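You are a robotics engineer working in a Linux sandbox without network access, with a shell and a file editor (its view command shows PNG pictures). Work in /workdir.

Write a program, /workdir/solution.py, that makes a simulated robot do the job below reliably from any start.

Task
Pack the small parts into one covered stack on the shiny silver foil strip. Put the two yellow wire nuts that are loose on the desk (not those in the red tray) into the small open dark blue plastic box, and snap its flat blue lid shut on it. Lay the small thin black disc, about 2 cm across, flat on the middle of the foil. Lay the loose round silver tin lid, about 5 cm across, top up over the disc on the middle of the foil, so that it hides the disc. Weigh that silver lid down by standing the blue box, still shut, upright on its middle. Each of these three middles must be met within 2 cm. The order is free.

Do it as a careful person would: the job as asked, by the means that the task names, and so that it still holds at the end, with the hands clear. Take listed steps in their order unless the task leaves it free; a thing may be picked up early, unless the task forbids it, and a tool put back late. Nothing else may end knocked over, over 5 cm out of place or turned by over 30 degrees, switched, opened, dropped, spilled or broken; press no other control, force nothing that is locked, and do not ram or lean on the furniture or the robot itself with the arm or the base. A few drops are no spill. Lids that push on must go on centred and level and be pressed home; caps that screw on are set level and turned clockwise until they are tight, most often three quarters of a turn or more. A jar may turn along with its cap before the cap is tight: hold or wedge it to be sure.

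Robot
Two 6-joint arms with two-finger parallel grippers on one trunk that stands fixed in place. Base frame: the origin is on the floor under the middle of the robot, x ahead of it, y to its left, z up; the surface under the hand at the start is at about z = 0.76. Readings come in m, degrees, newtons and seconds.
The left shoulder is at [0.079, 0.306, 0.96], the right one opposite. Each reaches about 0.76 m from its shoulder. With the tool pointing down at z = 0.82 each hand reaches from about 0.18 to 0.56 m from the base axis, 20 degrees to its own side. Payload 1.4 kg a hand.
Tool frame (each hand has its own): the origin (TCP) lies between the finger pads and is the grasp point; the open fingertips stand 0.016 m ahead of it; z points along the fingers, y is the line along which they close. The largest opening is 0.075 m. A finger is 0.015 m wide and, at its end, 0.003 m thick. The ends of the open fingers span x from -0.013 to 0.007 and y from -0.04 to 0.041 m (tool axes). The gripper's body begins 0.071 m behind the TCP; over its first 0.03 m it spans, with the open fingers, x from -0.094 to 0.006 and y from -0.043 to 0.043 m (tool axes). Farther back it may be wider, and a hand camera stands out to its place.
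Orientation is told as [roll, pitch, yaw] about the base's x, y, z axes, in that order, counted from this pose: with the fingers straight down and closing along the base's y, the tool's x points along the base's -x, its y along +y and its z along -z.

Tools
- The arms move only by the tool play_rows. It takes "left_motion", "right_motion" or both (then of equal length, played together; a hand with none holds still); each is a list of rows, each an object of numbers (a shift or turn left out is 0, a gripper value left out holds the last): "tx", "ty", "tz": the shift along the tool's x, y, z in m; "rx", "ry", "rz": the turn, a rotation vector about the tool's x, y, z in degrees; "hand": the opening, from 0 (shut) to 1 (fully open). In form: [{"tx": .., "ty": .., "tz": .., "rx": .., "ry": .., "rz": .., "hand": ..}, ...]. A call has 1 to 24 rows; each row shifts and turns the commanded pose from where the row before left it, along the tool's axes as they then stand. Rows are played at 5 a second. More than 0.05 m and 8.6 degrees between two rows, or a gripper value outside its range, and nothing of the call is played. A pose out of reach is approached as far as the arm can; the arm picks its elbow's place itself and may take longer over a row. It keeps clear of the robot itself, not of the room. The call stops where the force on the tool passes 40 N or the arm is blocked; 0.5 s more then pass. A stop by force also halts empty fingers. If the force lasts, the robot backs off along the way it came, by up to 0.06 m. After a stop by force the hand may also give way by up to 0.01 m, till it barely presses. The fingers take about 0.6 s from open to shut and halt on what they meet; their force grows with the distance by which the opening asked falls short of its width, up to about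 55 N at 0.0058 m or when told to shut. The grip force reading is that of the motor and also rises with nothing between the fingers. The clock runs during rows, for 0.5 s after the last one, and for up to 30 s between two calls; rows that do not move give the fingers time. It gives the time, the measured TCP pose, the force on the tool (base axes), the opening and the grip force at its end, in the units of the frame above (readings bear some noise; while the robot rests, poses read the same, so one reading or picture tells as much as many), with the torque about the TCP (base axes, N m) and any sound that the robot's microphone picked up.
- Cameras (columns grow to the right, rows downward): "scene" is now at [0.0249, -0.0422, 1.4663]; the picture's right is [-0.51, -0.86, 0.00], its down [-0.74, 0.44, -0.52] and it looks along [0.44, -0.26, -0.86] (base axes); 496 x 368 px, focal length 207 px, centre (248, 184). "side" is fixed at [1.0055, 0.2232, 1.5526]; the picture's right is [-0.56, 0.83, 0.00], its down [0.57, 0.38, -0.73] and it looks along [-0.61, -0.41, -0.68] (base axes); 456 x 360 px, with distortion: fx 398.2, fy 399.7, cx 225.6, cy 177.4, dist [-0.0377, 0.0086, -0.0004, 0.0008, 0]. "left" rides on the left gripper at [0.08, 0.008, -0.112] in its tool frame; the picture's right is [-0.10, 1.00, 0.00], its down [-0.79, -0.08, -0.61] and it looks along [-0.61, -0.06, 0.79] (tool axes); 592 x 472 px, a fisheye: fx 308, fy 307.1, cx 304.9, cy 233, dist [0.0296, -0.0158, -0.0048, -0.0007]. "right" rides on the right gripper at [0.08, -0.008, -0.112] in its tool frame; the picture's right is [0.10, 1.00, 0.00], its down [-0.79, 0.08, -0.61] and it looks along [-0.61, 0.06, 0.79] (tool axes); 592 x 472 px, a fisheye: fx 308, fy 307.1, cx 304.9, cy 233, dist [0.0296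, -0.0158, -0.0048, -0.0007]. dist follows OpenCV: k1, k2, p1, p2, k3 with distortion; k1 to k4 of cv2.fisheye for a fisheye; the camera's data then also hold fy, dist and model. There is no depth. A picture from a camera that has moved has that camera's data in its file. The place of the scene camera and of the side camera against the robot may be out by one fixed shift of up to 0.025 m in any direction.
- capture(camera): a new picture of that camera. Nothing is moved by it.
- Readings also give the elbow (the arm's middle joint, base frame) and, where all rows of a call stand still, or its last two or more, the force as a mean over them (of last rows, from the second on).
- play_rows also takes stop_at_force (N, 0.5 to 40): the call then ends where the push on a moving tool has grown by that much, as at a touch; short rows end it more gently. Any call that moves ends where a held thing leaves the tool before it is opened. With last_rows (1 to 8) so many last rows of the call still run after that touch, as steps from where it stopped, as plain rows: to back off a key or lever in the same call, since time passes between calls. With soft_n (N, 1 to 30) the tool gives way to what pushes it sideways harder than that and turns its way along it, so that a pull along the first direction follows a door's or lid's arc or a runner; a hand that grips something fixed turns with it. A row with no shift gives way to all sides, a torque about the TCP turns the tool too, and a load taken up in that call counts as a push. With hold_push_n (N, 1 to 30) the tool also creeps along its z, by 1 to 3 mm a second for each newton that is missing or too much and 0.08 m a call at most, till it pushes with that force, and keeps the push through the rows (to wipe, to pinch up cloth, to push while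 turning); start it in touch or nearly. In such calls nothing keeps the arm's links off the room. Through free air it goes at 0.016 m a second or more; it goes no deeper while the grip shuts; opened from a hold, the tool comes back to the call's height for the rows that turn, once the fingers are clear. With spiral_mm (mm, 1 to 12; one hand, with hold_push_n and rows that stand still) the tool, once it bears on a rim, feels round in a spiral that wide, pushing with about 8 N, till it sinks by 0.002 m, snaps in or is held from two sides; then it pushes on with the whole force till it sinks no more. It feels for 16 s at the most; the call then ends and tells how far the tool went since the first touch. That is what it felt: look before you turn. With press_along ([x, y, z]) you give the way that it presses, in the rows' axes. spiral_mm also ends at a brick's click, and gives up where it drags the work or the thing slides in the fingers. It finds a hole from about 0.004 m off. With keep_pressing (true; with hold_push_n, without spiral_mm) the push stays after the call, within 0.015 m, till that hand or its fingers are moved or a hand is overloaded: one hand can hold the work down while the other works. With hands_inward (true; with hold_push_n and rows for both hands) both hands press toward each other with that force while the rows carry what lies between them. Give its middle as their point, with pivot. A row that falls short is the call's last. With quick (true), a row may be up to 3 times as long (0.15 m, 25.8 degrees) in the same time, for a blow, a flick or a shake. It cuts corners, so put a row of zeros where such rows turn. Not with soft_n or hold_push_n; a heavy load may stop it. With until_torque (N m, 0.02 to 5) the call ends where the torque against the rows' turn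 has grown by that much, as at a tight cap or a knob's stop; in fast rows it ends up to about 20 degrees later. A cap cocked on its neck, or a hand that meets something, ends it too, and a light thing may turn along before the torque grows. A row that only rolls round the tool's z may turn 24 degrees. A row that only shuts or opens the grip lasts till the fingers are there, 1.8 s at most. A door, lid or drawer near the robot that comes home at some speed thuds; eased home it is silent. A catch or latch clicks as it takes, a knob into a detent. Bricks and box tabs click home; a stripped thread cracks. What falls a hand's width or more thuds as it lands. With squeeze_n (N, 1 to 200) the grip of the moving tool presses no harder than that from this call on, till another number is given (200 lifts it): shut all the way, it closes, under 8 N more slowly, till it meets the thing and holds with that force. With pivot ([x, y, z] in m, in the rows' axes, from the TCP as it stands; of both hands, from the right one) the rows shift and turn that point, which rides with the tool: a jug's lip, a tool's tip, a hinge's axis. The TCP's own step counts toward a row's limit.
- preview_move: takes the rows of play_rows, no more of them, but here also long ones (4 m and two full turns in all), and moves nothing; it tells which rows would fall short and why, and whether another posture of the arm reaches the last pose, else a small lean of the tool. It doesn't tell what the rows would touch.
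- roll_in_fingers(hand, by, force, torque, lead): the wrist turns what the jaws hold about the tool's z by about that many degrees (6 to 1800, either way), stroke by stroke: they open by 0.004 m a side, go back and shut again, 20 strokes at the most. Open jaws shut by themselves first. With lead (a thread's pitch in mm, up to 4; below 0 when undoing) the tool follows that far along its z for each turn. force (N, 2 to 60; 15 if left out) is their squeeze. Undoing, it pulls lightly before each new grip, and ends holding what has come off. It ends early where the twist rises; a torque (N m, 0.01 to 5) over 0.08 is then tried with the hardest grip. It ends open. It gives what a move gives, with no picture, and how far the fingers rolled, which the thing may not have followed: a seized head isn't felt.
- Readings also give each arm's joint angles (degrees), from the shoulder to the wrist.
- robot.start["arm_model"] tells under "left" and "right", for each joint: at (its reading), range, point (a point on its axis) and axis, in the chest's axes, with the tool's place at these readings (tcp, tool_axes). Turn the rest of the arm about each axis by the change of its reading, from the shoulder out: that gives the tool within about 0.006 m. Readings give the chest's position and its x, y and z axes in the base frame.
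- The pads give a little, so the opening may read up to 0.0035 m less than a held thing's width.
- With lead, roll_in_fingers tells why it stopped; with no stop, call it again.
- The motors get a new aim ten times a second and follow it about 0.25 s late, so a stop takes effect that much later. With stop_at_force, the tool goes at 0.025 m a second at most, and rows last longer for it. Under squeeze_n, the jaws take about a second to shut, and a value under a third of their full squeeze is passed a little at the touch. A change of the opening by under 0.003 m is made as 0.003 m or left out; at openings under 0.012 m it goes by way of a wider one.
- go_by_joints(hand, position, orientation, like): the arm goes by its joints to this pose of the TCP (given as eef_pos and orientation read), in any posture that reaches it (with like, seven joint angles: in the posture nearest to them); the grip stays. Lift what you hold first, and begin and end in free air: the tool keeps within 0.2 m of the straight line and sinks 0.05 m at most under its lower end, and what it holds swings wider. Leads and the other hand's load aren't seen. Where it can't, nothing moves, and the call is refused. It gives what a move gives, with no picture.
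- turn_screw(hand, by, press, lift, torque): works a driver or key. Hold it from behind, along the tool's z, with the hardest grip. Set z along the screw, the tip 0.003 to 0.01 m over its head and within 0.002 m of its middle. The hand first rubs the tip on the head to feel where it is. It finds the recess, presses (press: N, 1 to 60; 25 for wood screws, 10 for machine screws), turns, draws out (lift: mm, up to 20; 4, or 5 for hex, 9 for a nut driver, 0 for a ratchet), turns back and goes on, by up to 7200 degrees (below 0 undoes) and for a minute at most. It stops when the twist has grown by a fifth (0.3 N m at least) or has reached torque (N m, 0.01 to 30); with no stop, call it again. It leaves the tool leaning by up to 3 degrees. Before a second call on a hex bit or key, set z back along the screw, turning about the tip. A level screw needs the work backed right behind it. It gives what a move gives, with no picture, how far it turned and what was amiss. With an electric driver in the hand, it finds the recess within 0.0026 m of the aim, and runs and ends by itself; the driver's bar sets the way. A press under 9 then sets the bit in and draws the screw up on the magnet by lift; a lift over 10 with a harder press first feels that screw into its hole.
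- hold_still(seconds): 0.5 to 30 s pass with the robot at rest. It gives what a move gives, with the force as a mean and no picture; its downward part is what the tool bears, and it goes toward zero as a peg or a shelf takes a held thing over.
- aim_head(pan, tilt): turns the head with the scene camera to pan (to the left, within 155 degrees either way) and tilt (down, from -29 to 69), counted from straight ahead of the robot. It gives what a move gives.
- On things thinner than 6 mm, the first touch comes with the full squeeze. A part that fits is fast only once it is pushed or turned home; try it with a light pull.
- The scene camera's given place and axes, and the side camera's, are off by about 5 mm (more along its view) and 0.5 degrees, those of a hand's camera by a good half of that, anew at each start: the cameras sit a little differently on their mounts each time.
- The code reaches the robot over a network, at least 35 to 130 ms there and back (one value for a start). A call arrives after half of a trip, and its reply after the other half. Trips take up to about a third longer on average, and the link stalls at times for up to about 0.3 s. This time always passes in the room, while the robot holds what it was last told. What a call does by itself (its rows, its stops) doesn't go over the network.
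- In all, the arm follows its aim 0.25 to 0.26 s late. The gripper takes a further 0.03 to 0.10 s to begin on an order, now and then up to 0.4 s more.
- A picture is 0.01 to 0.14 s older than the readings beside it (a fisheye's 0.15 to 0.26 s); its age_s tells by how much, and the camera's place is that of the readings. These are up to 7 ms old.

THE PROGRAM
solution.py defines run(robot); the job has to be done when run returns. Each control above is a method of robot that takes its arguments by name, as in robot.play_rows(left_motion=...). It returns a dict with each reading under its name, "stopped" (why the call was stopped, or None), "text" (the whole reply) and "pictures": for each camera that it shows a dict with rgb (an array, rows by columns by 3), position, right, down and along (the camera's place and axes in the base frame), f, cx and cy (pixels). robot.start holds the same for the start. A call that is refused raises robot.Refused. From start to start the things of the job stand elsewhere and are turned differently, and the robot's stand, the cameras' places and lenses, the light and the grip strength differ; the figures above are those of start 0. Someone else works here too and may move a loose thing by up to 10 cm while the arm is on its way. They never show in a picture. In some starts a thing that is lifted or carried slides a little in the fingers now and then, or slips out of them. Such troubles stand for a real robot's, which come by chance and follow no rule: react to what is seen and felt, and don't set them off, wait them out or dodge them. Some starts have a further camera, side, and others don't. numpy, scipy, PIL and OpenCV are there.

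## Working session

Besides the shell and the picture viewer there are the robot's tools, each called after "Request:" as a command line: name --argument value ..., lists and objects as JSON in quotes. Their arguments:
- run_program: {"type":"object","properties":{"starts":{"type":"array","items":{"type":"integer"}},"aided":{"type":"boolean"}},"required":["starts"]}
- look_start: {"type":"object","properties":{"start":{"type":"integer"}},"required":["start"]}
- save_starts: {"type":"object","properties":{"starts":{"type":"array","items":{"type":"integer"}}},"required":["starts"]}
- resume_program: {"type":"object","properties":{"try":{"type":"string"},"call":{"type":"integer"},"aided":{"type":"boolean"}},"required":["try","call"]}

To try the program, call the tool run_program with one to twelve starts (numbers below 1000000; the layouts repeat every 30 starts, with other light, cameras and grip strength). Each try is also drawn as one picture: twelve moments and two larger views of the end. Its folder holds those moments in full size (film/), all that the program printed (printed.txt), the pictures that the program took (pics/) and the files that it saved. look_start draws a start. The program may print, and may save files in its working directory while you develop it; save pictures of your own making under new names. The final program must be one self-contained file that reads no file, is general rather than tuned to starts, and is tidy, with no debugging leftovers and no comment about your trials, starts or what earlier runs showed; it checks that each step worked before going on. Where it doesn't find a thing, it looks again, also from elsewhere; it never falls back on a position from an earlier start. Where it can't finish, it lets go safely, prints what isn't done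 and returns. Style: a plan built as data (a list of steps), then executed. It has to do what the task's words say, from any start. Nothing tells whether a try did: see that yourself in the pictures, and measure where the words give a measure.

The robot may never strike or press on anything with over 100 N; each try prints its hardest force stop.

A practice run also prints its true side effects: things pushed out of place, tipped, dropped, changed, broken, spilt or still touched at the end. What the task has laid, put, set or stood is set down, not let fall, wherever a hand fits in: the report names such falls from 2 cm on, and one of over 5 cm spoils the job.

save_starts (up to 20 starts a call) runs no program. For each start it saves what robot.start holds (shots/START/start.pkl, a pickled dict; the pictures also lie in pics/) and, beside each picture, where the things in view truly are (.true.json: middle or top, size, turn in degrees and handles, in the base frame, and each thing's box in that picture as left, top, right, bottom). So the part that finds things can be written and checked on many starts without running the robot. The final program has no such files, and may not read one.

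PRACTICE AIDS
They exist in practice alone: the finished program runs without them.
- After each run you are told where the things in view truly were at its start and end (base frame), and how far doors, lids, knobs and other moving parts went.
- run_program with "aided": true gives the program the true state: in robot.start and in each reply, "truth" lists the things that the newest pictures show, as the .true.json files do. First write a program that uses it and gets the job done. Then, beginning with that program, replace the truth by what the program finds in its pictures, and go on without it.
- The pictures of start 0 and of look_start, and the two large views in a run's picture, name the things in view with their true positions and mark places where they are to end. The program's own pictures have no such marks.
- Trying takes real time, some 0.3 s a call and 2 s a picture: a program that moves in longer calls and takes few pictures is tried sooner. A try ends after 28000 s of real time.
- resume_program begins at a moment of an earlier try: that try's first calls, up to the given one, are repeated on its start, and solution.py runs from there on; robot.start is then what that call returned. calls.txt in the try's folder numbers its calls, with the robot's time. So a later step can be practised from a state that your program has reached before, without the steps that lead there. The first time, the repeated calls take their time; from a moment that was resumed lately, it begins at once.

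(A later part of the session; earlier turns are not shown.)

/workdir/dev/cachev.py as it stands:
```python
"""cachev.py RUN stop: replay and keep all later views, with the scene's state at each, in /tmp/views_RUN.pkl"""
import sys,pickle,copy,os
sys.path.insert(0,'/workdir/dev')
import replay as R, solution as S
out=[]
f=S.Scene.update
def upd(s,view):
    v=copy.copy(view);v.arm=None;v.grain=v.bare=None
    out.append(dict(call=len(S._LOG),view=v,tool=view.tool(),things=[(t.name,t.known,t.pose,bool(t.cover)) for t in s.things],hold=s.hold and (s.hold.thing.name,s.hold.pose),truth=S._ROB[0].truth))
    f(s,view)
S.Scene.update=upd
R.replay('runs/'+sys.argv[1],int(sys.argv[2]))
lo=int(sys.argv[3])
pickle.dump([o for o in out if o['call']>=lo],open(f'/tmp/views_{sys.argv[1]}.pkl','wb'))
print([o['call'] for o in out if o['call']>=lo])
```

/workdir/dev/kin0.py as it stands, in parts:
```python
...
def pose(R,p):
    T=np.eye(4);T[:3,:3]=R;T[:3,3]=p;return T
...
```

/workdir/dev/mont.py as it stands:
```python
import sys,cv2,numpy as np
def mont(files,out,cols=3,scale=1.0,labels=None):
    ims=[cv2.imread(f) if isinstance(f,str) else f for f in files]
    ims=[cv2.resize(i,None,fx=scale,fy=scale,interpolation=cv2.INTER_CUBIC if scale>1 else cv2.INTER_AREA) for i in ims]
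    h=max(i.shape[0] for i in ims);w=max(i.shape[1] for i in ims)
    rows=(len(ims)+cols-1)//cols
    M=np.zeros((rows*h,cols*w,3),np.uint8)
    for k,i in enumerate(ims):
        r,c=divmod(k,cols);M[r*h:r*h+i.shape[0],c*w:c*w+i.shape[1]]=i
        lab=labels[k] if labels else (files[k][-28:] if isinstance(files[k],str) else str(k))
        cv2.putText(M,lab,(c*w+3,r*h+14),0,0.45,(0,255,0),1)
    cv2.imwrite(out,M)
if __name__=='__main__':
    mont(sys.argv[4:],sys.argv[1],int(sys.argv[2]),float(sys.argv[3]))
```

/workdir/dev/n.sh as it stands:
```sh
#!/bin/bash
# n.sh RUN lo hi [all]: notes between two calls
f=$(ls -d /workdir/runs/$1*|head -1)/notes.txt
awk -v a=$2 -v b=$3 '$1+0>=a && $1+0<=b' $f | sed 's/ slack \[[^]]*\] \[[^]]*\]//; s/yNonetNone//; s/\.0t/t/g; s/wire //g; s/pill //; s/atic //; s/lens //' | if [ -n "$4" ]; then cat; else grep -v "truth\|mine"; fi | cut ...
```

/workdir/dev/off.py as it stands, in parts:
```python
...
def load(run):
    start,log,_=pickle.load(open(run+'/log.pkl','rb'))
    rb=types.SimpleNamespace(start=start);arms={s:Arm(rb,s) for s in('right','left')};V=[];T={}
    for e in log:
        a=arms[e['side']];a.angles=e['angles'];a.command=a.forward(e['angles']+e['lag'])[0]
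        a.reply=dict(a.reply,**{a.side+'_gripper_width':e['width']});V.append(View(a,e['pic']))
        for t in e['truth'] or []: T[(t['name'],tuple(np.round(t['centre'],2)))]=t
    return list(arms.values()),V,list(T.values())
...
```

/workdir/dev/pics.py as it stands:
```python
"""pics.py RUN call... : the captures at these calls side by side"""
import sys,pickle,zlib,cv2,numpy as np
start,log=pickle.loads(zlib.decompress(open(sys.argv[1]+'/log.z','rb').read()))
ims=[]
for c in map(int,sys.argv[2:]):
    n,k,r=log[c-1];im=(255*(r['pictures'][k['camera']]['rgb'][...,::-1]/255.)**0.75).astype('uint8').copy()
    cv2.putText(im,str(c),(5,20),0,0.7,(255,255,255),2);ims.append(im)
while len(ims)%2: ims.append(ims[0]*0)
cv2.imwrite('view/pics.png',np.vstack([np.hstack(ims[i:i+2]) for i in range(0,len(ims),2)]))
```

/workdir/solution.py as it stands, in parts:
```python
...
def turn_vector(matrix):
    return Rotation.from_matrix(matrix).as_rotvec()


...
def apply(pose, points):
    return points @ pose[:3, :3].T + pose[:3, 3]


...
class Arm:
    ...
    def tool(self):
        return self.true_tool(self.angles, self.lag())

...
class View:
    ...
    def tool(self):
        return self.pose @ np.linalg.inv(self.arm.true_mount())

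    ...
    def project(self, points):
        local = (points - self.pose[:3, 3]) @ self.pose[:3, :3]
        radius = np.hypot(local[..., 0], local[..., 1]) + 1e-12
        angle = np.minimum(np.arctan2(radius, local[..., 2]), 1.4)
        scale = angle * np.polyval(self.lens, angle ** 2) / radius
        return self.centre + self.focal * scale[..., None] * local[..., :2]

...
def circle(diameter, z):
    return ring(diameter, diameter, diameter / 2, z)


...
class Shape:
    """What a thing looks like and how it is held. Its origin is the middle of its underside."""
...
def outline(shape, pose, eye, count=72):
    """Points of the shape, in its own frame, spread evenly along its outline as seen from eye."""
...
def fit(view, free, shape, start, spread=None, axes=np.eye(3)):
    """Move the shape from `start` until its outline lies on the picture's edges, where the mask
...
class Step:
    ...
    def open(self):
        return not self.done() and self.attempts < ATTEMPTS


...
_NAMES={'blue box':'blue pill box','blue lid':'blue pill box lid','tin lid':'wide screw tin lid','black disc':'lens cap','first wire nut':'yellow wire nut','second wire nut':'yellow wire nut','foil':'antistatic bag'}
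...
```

```bash
cd /workdir && cp solution.py dev/sol018.py && sed -i 's/v.arm=None;v.grain=v.bare=None/v.arm=None;v.grain=v.bare=None/' dev/cachev.py && (python3 dev/cachev.py 018_start3 325 0 & python3 dev/cachev.py 018_start0 240 0; wait; python3 dev/cachev.py 018_start4 200 0 & python3 dev/cachev.py 018_start5 262 0; wait) 2>&1 | tail; ls -la /tmp/views*; cat > dev/e3.py <<'E'
import sys,pickle,numpy as np
sys.path.insert(0,'/workdir')
import solution as S
SH={'tin lid':S.TIN_LID,'black disc':S.DISC,'blue lid':S.BOX_LID,'blue box':S.SHUT_BOX,'first wire nut':S.NUT,'second wire nut':S.NUT}
np.set_printoptions(suppress=True,linewidth=200)
for run in ['018_start0','018_start3','018_start4','018_start5']:
    for o in pickle.load(open(f'/tmp/views_{run}.pkl','rb')):
        if not o['hold']: continue
        n=o['hold'][0];sh=SH[n];tool=o['tool'];v=o['view']
        t=[np.array(t['centre']) for t in o['truth'] if t['name']==S._NAMES[n]]
        if not t: continue
        loc=min((S.apply(np.linalg.inv(tool),c) for c in t),key=np.linalg.norm)
        mid=np.array([0,0,{S.SHUT_BOX:0.021}.get(sh,sh.height/2)])
        out=f"{run[-1]} {o['call']} {n[:9]:9} true {(loc*1e3).round(1)} held {(S.apply(o['hold'][1],mid)*1e3).round(1)}"
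        for sp in ([0.005,0.0005,0,0,0,0.01],[0.001,0.0005,0.006,0,0.1,0.01]):
            s=S.fit(v,1-v.hidden,sh,tool@o['hold'][1],sp,tool[:3,:3])
            p=np.linalg.inv(tool)@s.pose
            out+=f" | {s.score:.2f} {(S.apply(p,mid)*1e3).round(1)} {S.turn_vector(p[:3,:3]@o['hold'][1][:3,:3].T)[1]/S.DEG:.1f}"
        print(out)
E
python3 dev/e3.py
```

```text
end of log
[77, 86, 96, 102, 109, 120, 126, 133, 146, 151, 158, 169, 175, 182, 185, 189, 193, 196, 199, 202, 205, 212, 215, 218, 221, 224, 236, 239]
end of log
[76, 84, 96, 103, 112, 120, 132, 139, 146, 159, 164, 174, 182, 188, 195, 198, 201, 204, 207, 215, 218, 221, 224, 227, 230, 234, 237, 240, 243, 246, 251, 254, 257, 260, 263, 266, 270, 273, 276, 279, 282, 287, 290, 293, 296, 299, 305, 314, 317, 321, 325]
end of log
[76, 83, 94, 101, 108, 119, 127, 134, 155, 160, 168, 176, 179, 183, 188, 191, 194, 197, 200]
end of log
[77, 86, 96, 102, 109, 120, 126, 133, 144, 149, 157, 165, 172, 179, 182, 186, 190, 193, 196, 199, 202, 208, 211, 214, 217, 220, 255, 262]
-rw-r--r-- 1 agent agent 187906516 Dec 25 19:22 /tmp/views_018_start0.pkl
-rw-r--r-- 1 agent agent 342255859 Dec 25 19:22 /tmp/views_018_start3.pkl
-rw-r--r-- 1 agent agent 127509229 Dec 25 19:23 /tmp/views_018_start4.pkl
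-rw-r--r-- 1 agent agent 187906694 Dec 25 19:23 /tmp/views_018_start5.pkl
0 86 first wir true [-4.9 -0.8 16.3] held [-4.1 -0.  16.3] | 0.00 [-4.2  0.2 16.3] -0.0 | 0.00 [-4.1  0.3 15.8] 4.2
0 109 second wi true [-4.2 -0.2 16.7] held [-4.2 -0.  16.9] | 0.00 [-4.3  0.1 16.9] 0.0 | 0.00 [-4.3  0.2 16.6] 1.3
0 133 blue lid  true [-4.2  0.1 12.7] held [-3.5  0.2 12.5] | 0.59 [-3.5  0.2 12.5] 0.0 | 0.91 [-2.6  0.2 10.5] -1.7
0 158 black dis true [-6.   0.2 14.6] held [-3.7  0.  14.6] | 0.87 [-4.6  0.1 14.6] 0.0 | 0.94 [-5.1  0.2 15.5] 2.5
0 182 tin lid   true [-4.4 -1.1 13. ] held [-3.2  0.  12.7] | 0.60 [-4.1 -0.  12.7] 0.0 | 0.77 [-4.1  0.1 12.7] 2.1
0 185 tin lid   true [-5.1 -1.4 12.9] held [-3.2  0.  12.7] | 0.41 [-3.4  0.4 12.7] -0.0 | 0.64 [-1.6 -0.2 12.8] -9.7
0 189 tin lid   true [-3.   0.1 12.6] held [-3.2  0.  12.7] | 0.59 [-3.7 -0.7 12.7] -0.0 | 0.62 [-3.6 -0.5 12.1] 2.0
0 193 tin lid   true [-3.5 -1.  12.9] held [-3.2  0.  12.7] | 0.63 [-3.  -0.1 12.7] 0.0 | 0.68 [-1.9 -0.1 10.9] 0.5
0 196 tin lid   true [-3.1 -0.5 12.4] held [-3.2  0.  12.7] | 0.68 [-3.4  0.1 12.7] 0.0 | 0.80 [-2.  -0.1 10.7] 0.2
0 199 tin lid   true [-5.1 -0.8 12.3] held [-3.2  0.  12.7] | 0.17 [-3.2  0.  12.7] 0.0 | 0.24 [-2.  -0.3 10.6] 0.0
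0 202 tin lid   true [-3.4 -0.2 16.4] held [-3.2  0.  12.7] | 0.45 [-1.3  0.  12.7] 0.0 | 0.80 [-2.3 -0.  15.5] 1.7
0 205 tin lid   true [-3.6 -1.3 18.1] held [-3.2  0.  12.7] | 0.42 [-1.5 -0.3 12.7] -0.0 | 0.80 [-2.4 -0.  17. ] 4.1
0 212 tin lid   true [-3.8 -0.5 17.3] held [-3.2  0.  12.7] | 0.39 [-1.5 -0.3 12.7] -0.0 | 0.74 [-2.8 -0.  17.6] 3.7
0 215 tin lid   true [-2.7 -0.8 18.2] held [-3.2  0.  12.7] | 0.44 [-1.5 -0.3 12.7] -0.0 | 0.91 [-2.1 -0.1 16.5] 4.5
0 218 tin lid   true [-4.3 -0.7 18. ] held [-3.2  0.  12.7] | 0.29 [-1.4 -0.3 12.7] 0.0 | 0.60 [-2.6 -0.1 17.2] 3.8
0 221 tin lid   true [-3.6 -1.2 17.7] held [-3.2  0.  12.7] | 0.38 [-1.4 -0.2 12.7] 0.0 | 0.82 [-2.7 -0.1 17.5] 3.7
0 224 tin lid   true [-3.7 -2.  17.8] held [-3.2  0.  12.7] | 0.44 [-1.5 -0.3 12.7] -0.0 | 0.81 [-2.4 -0.1 17.2] 4.1
3 84 first wir true [-2.7 -1.6 16. ] held [-2.8  0.  16.2] | 0.00 [-2.4  0.3 16.2] -0.0 | 0.00 [-3.8  0.2 17.2] 11.0
3 120 second wi true [-4.   0.8 15.6] held [-4.3  0.  16.6] | 0.00 [-4.9  0.  16.6] 0.0 | 0.00 [-4.6 -0.  16.1] 3.1
3 146 blue lid  true [-4.4  0.2 12.8] held [-1.7  0.1 12.4] | 0.62 [-1.6  0.1 12.4] 0.0 | 0.73 [-1.  0. 10.] -1.7
3 174 black dis true [-1.3  1.7 12.1] held [-1.4 -0.  12.8] | 0.95 [-2.7  0.1 12.8] -0.0 | 0.97 [-2.5  0.1 12.5] 2.2
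3 195 tin lid   true [-2.8  1.2 12.7] held [-3.5 -0.  13.1] | 0.63 [-4.3 -0.1 13.1] 0.0 | 0.66 [-3.6 -0.1 12.5] 2.7
3 198 tin lid   true [-4.8  1.6 12.2] held [-3.5 -0.  13.1] | 0.82 [-4.1  0.  13.1] -0.0 | 0.85 [-4.4  0.1 13.8] 0.8
3 201 tin lid   true [-1.9  0.6 12.6] held [-3.5 -0.  13.1] | 0.67 [-4.4 -0.  13.1] 0.0 | 0.67 [-4.3 -0.  13.1] 0.3
3 204 tin lid   true [-2.4  0.9 12.9] held [-3.5 -0.  13.1] | 0.72 [-4.2 -0.1 13.1] 0.0 | 0.74 [-3.8 -0.2 12.8] 1.7
3 207 tin lid   true [-3.1  1.8 12.1] held [-3.5 -0.  13.1] | 0.85 [-4.2 -0.2 13.1] 0.0 | 0.88 [-4.  -0.2 12.9] 1.5
3 314 tin lid   true [-4.6  1.4 12.2] held [-3.6 -0.  13. ] | 0.68 [-4.5 -0.4 13. ] 0.0 | 0.87 [-5.3 -0.1 13.6] 2.0
3 317 tin lid   true [-3.1  0.8 12.6] held [-3.6 -0.  13. ] | 0.42 [-4.   0.4 13. ] -0.0 | 0.80 [-1.3 -0.4 11.6] -8.6
3 321 tin lid   true [-6.7  0.2 12.4] held [-3.6 -0.  13. ] | 0.75 [-4.7 -0.3 13. ] 0.0 | 0.73 [-3.8 -0.3 12.3] -0.4
3 325 tin lid   true [-3.6  1.2 12.6] held [-3.6 -0.  13. ] | 0.39 [-3.8  0.2 13. ] -0.0 | 0.45 [-2.2 -0.  10.6] 0.5
4 83 first wir true [-2.5 -0.1 17. ] held [-3.7 -0.  17.1] | 0.00 [-3.1 -0.1 17.1] -0.0 | 0.00 [-3.5 -0.2 18.1] -0.8
4 108 second wi true [-5.6  0.6 16.2] held [-3.8 -0.  15.9] | 0.00 [-4.4 -0.5 15.9] 0.0 | 0.00 [-3.5 -0.4 14.6] -0.7
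4 134 blue lid  true [-4.7  1.1 12.8] held [-3.4  0.3 12.9] | 0.54 [-3.3  0.3 12.9] -0.0 | 0.86 [-1.9  0.2 11. ] -2.0
4 168 black dis true [-4.4 -0.2 13.4] held [-3.3 -0.  13.9] | 0.89 [-3.8  0.3 13.9] 0.0 | 0.89 [-3.5  0.3 13.3] 3.1
5 86 first wir true [-0.5 -1.3 16.9] held [-4.1 -0.  16.9] | 0.00 [-3.4  0.4 16.9] -0.0 | 0.00 [-3.7  0.5 17.3] -0.8
5 109 second wi true [ 2.  -1.  15.7] held [-1.9 -0.  16.2] | 0.00 [-2.4  0.6 16.2] -0.0 | 0.00 [-1.2  0.7 14.7] -4.3
5 133 blue lid  true [ 0.8  3.7 13.1] held [-2.3 -0.  13.1] | 0.51 [-2.2  0.9 13.1] -0.0 | 0.83 [-1.5  0.9 11.3] -2.7
5 157 black dis true [-3.5 -3.1 12.3] held [-3.1 -0.  13.5] | 0.96 [-3.9  1.1 13.5] 0.0 | 0.97 [-3.7  1.  13.2] 2.5
5 179 tin lid   true [-2.4 -0.9 10.9] held [-4.8 -0.  11.3] | 0.73 [-5.4  0.5 11.3] 0.0 | 0.83 [-5.8  0.9 12. ] 1.1
5 182 tin lid   true [-5.3 -2.  11.1] held [-4.8 -0.  11.3] | 0.60 [-4.9  1.1 11.3] 0.0 | 0.59 [-3.8  0.5 12.5] -9.3
5 186 tin lid   true [-2.5  1.4 13.7] held [-4.8 -0.  11.3] | 0.42 [-2.6  0.3 11.3] 0.0 | 0.47 [-4.3 -0.  13.3] 1.5
5 190 tin lid   true [-2.2 -0.7 16.3] held [-4.8 -0.  11.3] | 0.42 [-2.   0.5 11.3] 0.0 | 0.69 [-3.3  0.8 15. ] 1.8
5 193 tin lid   true [-2.8  1.6 15.9] held [-4.8 -0.  11.3] | 0.28 [-2.   0.7 11.3] 0.0 | 0.57 [-3.2  0.8 14.6] 1.7
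5 196 tin lid   true [-4.2 -2.3 15.4] held [-4.8 -0.  11.3] | 0.33 [-2.   0.6 11.3] 0.0 | 0.61 [-3.   0.6 14.4] 1.8
5 199 tin lid   true [-2.2 -2.3 16.4] held [-4.8 -0.  11.3] | 0.35 [-2.   0.6 11.3] -0.0 | 0.66 [-3.5  0.7 15.1] 1.4
5 202 tin lid   true [-1.8 -0.2 16.2] held [-4.8 -0.  11.3] | 0.49 [-2.   0.6 11.3] 0.0 | 0.76 [-3.2  0.7 14.6] 1.6
5 208 tin lid   true [-2.6 -0.8 16.5] held [-4.8 -0.  11.3] | 0.56 [-1.3  0.4 11.3] -0.0 | 0.69 [-3.6  0.7 15.2] -1.3
5 211 tin lid   true [-3.3  1.6 16.5] held [-4.8 -0.  11.3] | 0.44 [-1.3  0.6 11.3] -0.0 | 0.56 [-3.4  0.6 14.9] -0.8
5 214 tin lid   true [-4.1 -2.8 15.9] held [-4.8 -0.  11.3] | 0.43 [-1.1  0.2 11.3] -0.0 | 0.52 [-3.3  0.6 14.8] -0.9
5 217 tin lid   true [-2.5 -2.  16.4] held [-4.8 -0.  11.3] | 0.57 [-1.2  0.7 11.3] -0.0 | 0.66 [-3.7  0.8 15.2] -1.8
5 220 tin lid   true [-2.   0.4 15.6] held [-4.8 -0.  11.3] | 0.72 [-1.4  0.7 11.3] 0.0 | 0.78 [-3.5  0.6 14.8] -1.3
5 262 blue box  true [ 1.2 -0.2 15.4] held [-5.3 -0.1 15.8] | 0.00 [-4.   0.9 15.8] 0.0 | 0.00 [-2.7  0.8 13.2] 0.8
```

```bash
cd /workdir && cat > dev/e4.py <<'E'
import sys,pickle,numpy as np,cv2,copy
sys.path.insert(0,'/workdir');sys.path.insert(0,'/workdir/dev')
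import solution as S
from mont import mont
np.set_printoptions(suppress=True,linewidth=200)
R=S.ring
M={'now':[R(.065,.031,.005,.004)],'top':[R(.065,.031,.005,.006)],'both':[R(.065,.031,.005,.006),R(.065,.031,.005,0)],'66':[R(.066,.032,.005,.004)],'66b':[R(.066,.032,.005,.0055),R(.066,.032,.005,.001)],'655':[R(.0655,.0315,.005,.0055),R(.0655,.0315,.005,.001)]}
M={k:S.Shape((0.066,0.032,0.006),v,("blue","plain"),S.BLUISH) for k,v in M.items()}
ims=[]
for run in ['018_start0','018_start3','018_start4','018_start5']:
    V=pickle.load(open(f'/tmp/views_{run}.pkl','rb'))
    for i,o in enumerate(V):
        if not o['hold'] or o['hold'][0]!='blue lid': continue
        for oo,held in ((V[i-1],0),(o,1)):
            v=oo['view'];tool=oo['tool']
            start=tool@o['hold'][1] if held else [t[2] for t in oo['things'] if t[0]=='blue lid'][0]
            out=f"{run[-1]} {oo['call']} {held}"
            for k,sh in M.items():
                s=S.fit(v,1-v.hidden,sh,start,[0.005,0.0005,0,0,0,0.01] if held else None,tool[:3,:3] if held else np.eye(3))
                d=tool[:3,:3].T@(s.pose-start)[:3,3]
                out+=f" | {k} {s.score:.2f} {(d[:2]*1e3).round(1)}"
                if k=='now': s0=s
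            print(out)
            px=v.project(S.apply(s0.pose,S.outline(M['now'],s0.pose,v.pose[:3,3])));x,y=px.mean(0).astype(int)
            im=(255*(v.rgb[y-80:y+80,x-80:x+80,::-1]/255.)**0.6).astype('uint8');im=cv2.resize(im,None,fx=2.4,fy=2.4,interpolation=cv2.INTER_CUBIC)
            for p in ((px-[x,y]+80.5)*2.4).astype(int): cv2.circle(im,tuple(map(int,p)),1,(0,0,255),-1)
            ims.append(im)
mont(ims,'view/m.png',4)
E
python3 dev/e4.py
```

```text
0 126 0 | now 0.82 [0.9 0.2] | top 0.92 [1.6 0.1] | both 0.89 [0.7 0.1] | 66 0.96 [0.8 0.2] | 66b 0.85 [0.3 0.1] | 655 0.92 [0.7 0.1]
0 133 1 | now 0.59 [-0.  0.] | top 0.77 [ 0.8 -0.1] | both 0.82 [-1.  0.] | 66 0.70 [-0.4 -0. ] | 66b 0.67 [-1.2 -0.2] | 655 0.85 [-0.9 -0.2]
3 139 0 | now 0.87 [-0.2 -0.1] | top 0.96 [ 0.6 -0.1] | both 0.86 [-0.7 -0.1] | 66 0.97 [-0.3 -0.1] | 66b 0.82 [-1.1 -0.1] | 655 0.88 [-0.8 -0.1]
3 146 1 | now 0.62 [0. 0.] | top 0.70 [ 0.8 -0.1] | both 0.69 [-1.5  0. ] | 66 0.65 [-0.5 -0. ] | 66b 0.59 [-1.7  0.1] | 655 0.69 [-1.4  0. ]
4 127 0 | now 0.79 [-1.2  0.1] | top 0.90 [-0.5 -0. ] | both 0.86 [-1.5 -0. ] | 66 0.96 [-1.4 -0. ] | 66b 0.85 [-1.8 -0.1] | 655 0.90 [-1.6 -0. ]
4 134 1 | now 0.54 [0.  0.1] | top 0.74 [ 0.8 -0.2] | both 0.83 [ 0.  -0.1] | 66 0.70 [-0.4 -0.1] | 66b 0.69 [-0.2  0.1] | 655 0.83 [ 0.1 -0.1]
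5 126 0 | now 0.79 [-0.6 -0.3] | top 0.91 [ 0.1 -0.3] | both 0.88 [-0.9 -0.3] | 66 0.97 [-0.9 -0.3] | 66b 0.88 [-1.2 -0.3] | 655 0.93 [-0.9 -0.3]
5 133 1 | now 0.51 [0.1 0.9] | top 0.65 [0.6 1. ] | both 0.87 [-0.8  1. ] | 66 0.57 [-0.5  1.1] | 66b 0.73 [-0.9  0.7] | 655 0.87 [-0.8  1. ]
```

View /workdir/view/m.png

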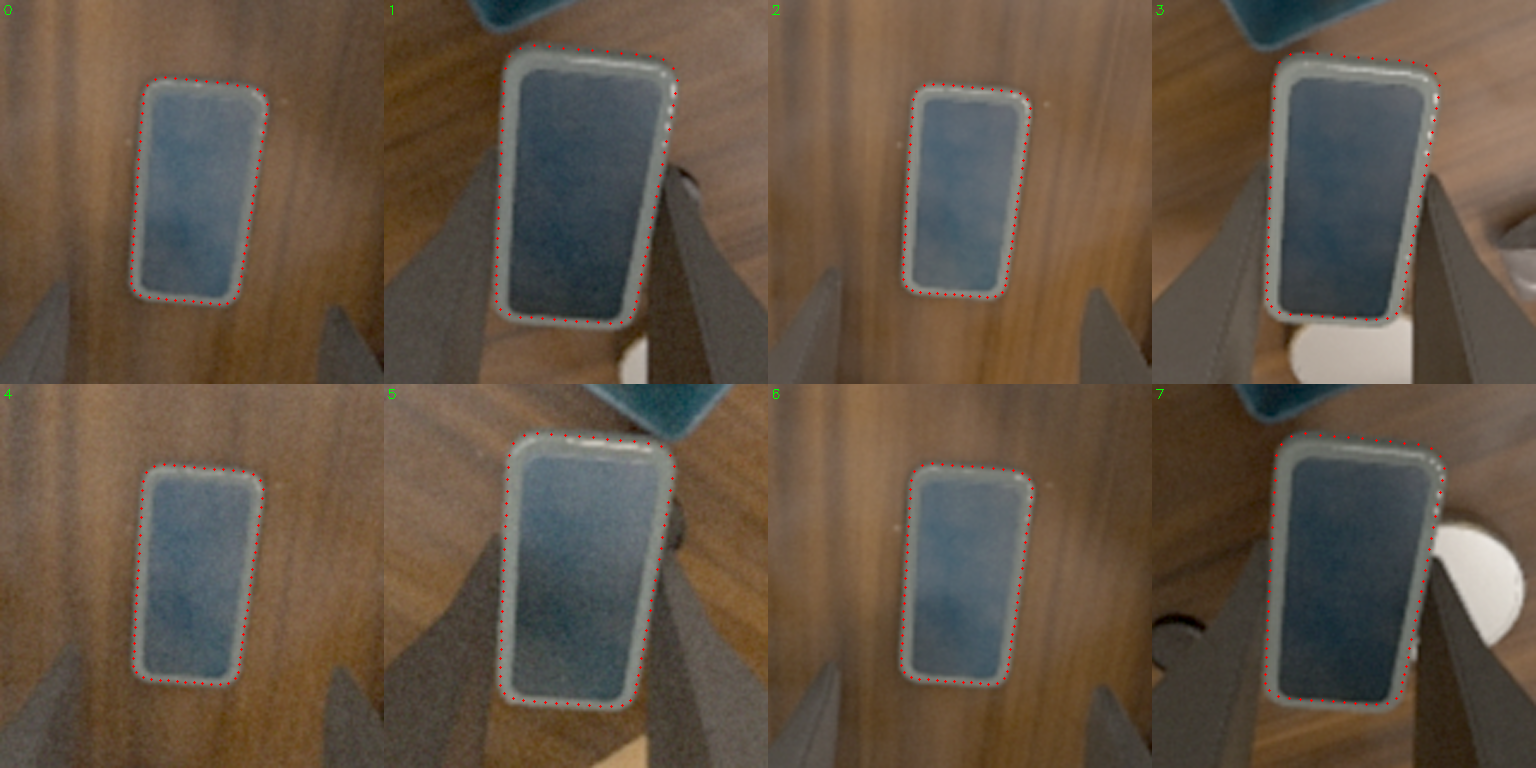

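```bash
cd /workdir && cat > dev/e5.py <<'E'
import sys,pickle,numpy as np,cv2,copy,itertools
sys.path.insert(0,'/workdir');sys.path.insert(0,'/workdir/dev')
import solution as S
np.set_printoptions(suppress=True,linewidth=200)
R=S.ring
cases=[];tins=[]
for run in ['018_start0','018_start3','018_start4','018_start5']:
    V=pickle.load(open(f'/tmp/views_{run}.pkl','rb'))
    for i,o in enumerate(V):
        if not o['hold'] or o['hold'][0]!='blue lid': continue
        for oo,held in ((V[i-1],0),(o,1)):
            cases.append((oo['view'],oo['tool'],held,oo['tool']@o['hold'][1] if held else [t[2] for t in oo['things'] if t[0]=='blue lid'][0]))
    del V
res=[]
for a,za,b,zb,c in itertools.product((0,.0005),(.004,.005),(0,.0005,.001),(0,.001,.002),(.005,.006)):
    sh=S.Shape((0.066,0.032,0.006),[R(.066-a,.032-a,c,za),R(.066-b,.032-b,c,zb)],("blue","plain"),S.BLUISH)
    sc=[];dz=[]
    for v,tool,held,start in cases:
        s=S.fit(v,1-v.hidden,sh,start,[0.005,0.0005,0,0,0,0.01] if held else None,tool[:3,:3] if held else np.eye(3));sc.append(s.score)
        if held:
            s=S.fit(v,1-v.hidden,sh,start,[0.003,0.0005,0.005,0,0.1,0.01],tool[:3,:3]);dz.append((tool[:3,:3].T@(s.pose-start)[:3,3])[2]*1e3)
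    res.append((np.mean(sc),(a,za,b,zb,c),np.round(sc,2),np.round(dz,1)))
for r in sorted(res,key=lambda r:-r[0])[:8]: print(r)
E
python3 dev/e5.py
```

```text
(np.float64(0.9212960162773951), (0.0005, 0.005, 0.001, 0.001, 0.006), array([0.98, 0.97, 0.96, 0.75, 0.95, 0.92, 0.97, 0.87]), array([ 0.3,  0.2,  0.2, -0.5]))
(np.float64(0.916807201184368), (0.0005, 0.005, 0.001, 0, 0.006), array([0.96, 0.97, 0.94, 0.75, 0.93, 0.92, 0.96, 0.89]), array([ 0.3,  0.3,  0.4, -0.5]))
(np.float64(0.9155225341188229), (0, 0.004, 0.0005, 0, 0.006), array([0.97, 0.95, 0.95, 0.75, 0.96, 0.91, 0.98, 0.86]), array([1. , 1. , 0.9, 0.2]))
(np.float64(0.9147288104641218), (0.0005, 0.005, 0.0005, 0.001, 0.006), array([0.96, 0.97, 0.95, 0.75, 0.93, 0.91, 0.96, 0.88]), array([ 0.2,  0.3,  0.2, -0.6]))
(np.float64(0.9146955323783145), (0.0005, 0.005, 0.0005, 0.002, 0.006), array([0.97, 0.96, 0.96, 0.76, 0.95, 0.9 , 0.97, 0.84]), array([ 0.2,  0.3,  0.1, -0.5]))
(np.float64(0.9132822568127485), (0, 0.004, 0.001, 0, 0.006), array([0.98, 0.94, 0.97, 0.74, 0.97, 0.89, 0.99, 0.83]), array([0.9, 1.1, 0.8, 0.2]))
(np.float64(0.9082086243199774), (0.0005, 0.005, 0, 0.002, 0.006), array([0.96, 0.94, 0.94, 0.74, 0.95, 0.9 , 0.97, 0.86]), array([0.6, 0.6, 0.4, 0. ]))
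(np.float64(0.9070166220001952), (0, 0.004, 0, 0, 0.006), array([0.96, 0.95, 0.92, 0.74, 0.95, 0.9 , 0.97, 0.87]), array([1. , 1.1, 1.1, 0.2]))
```

```bash
cd /workdir && ./dev/n.sh 018_start5 250 275 | cut -c1-200; python3 dev/pics.py runs/018_start5 262 $(grep " look " runs/018_start5/notes.txt | awk '$1>262{print $1}' | head -1)
```

```text
 250 grip 0.052 -> 0.0529
 252 PLAN blue box OnTop ('right', '[346 -95 784][46 0]', 0.032, 0.1)
 255 look right [346 -95 820][46 0] box:0.79
 257 lowered err [-0.5 1.1 -0.2] [-0.05 -0.03] F [2.9, 0.8, 2.1]
 258 grip 0 -> 0.0306
 258 release [238 -220 791][30 -1] 0.1
 262 look right [288 -192 841][30 -1] lid:0.96 foil:0.91
 262 release [239 -219 791][30 -1] 0.1
 264 lowered err [-1.3 -0.3 0.9] [0.51 -0.42] F [-0.9, -0.1, 4.4]
 265 grip 0.04 -> 0.0405
 269 look right [239 -219 830][30 -1] box:0.8 foil:0.96
 271 real 418 cpu 32
```

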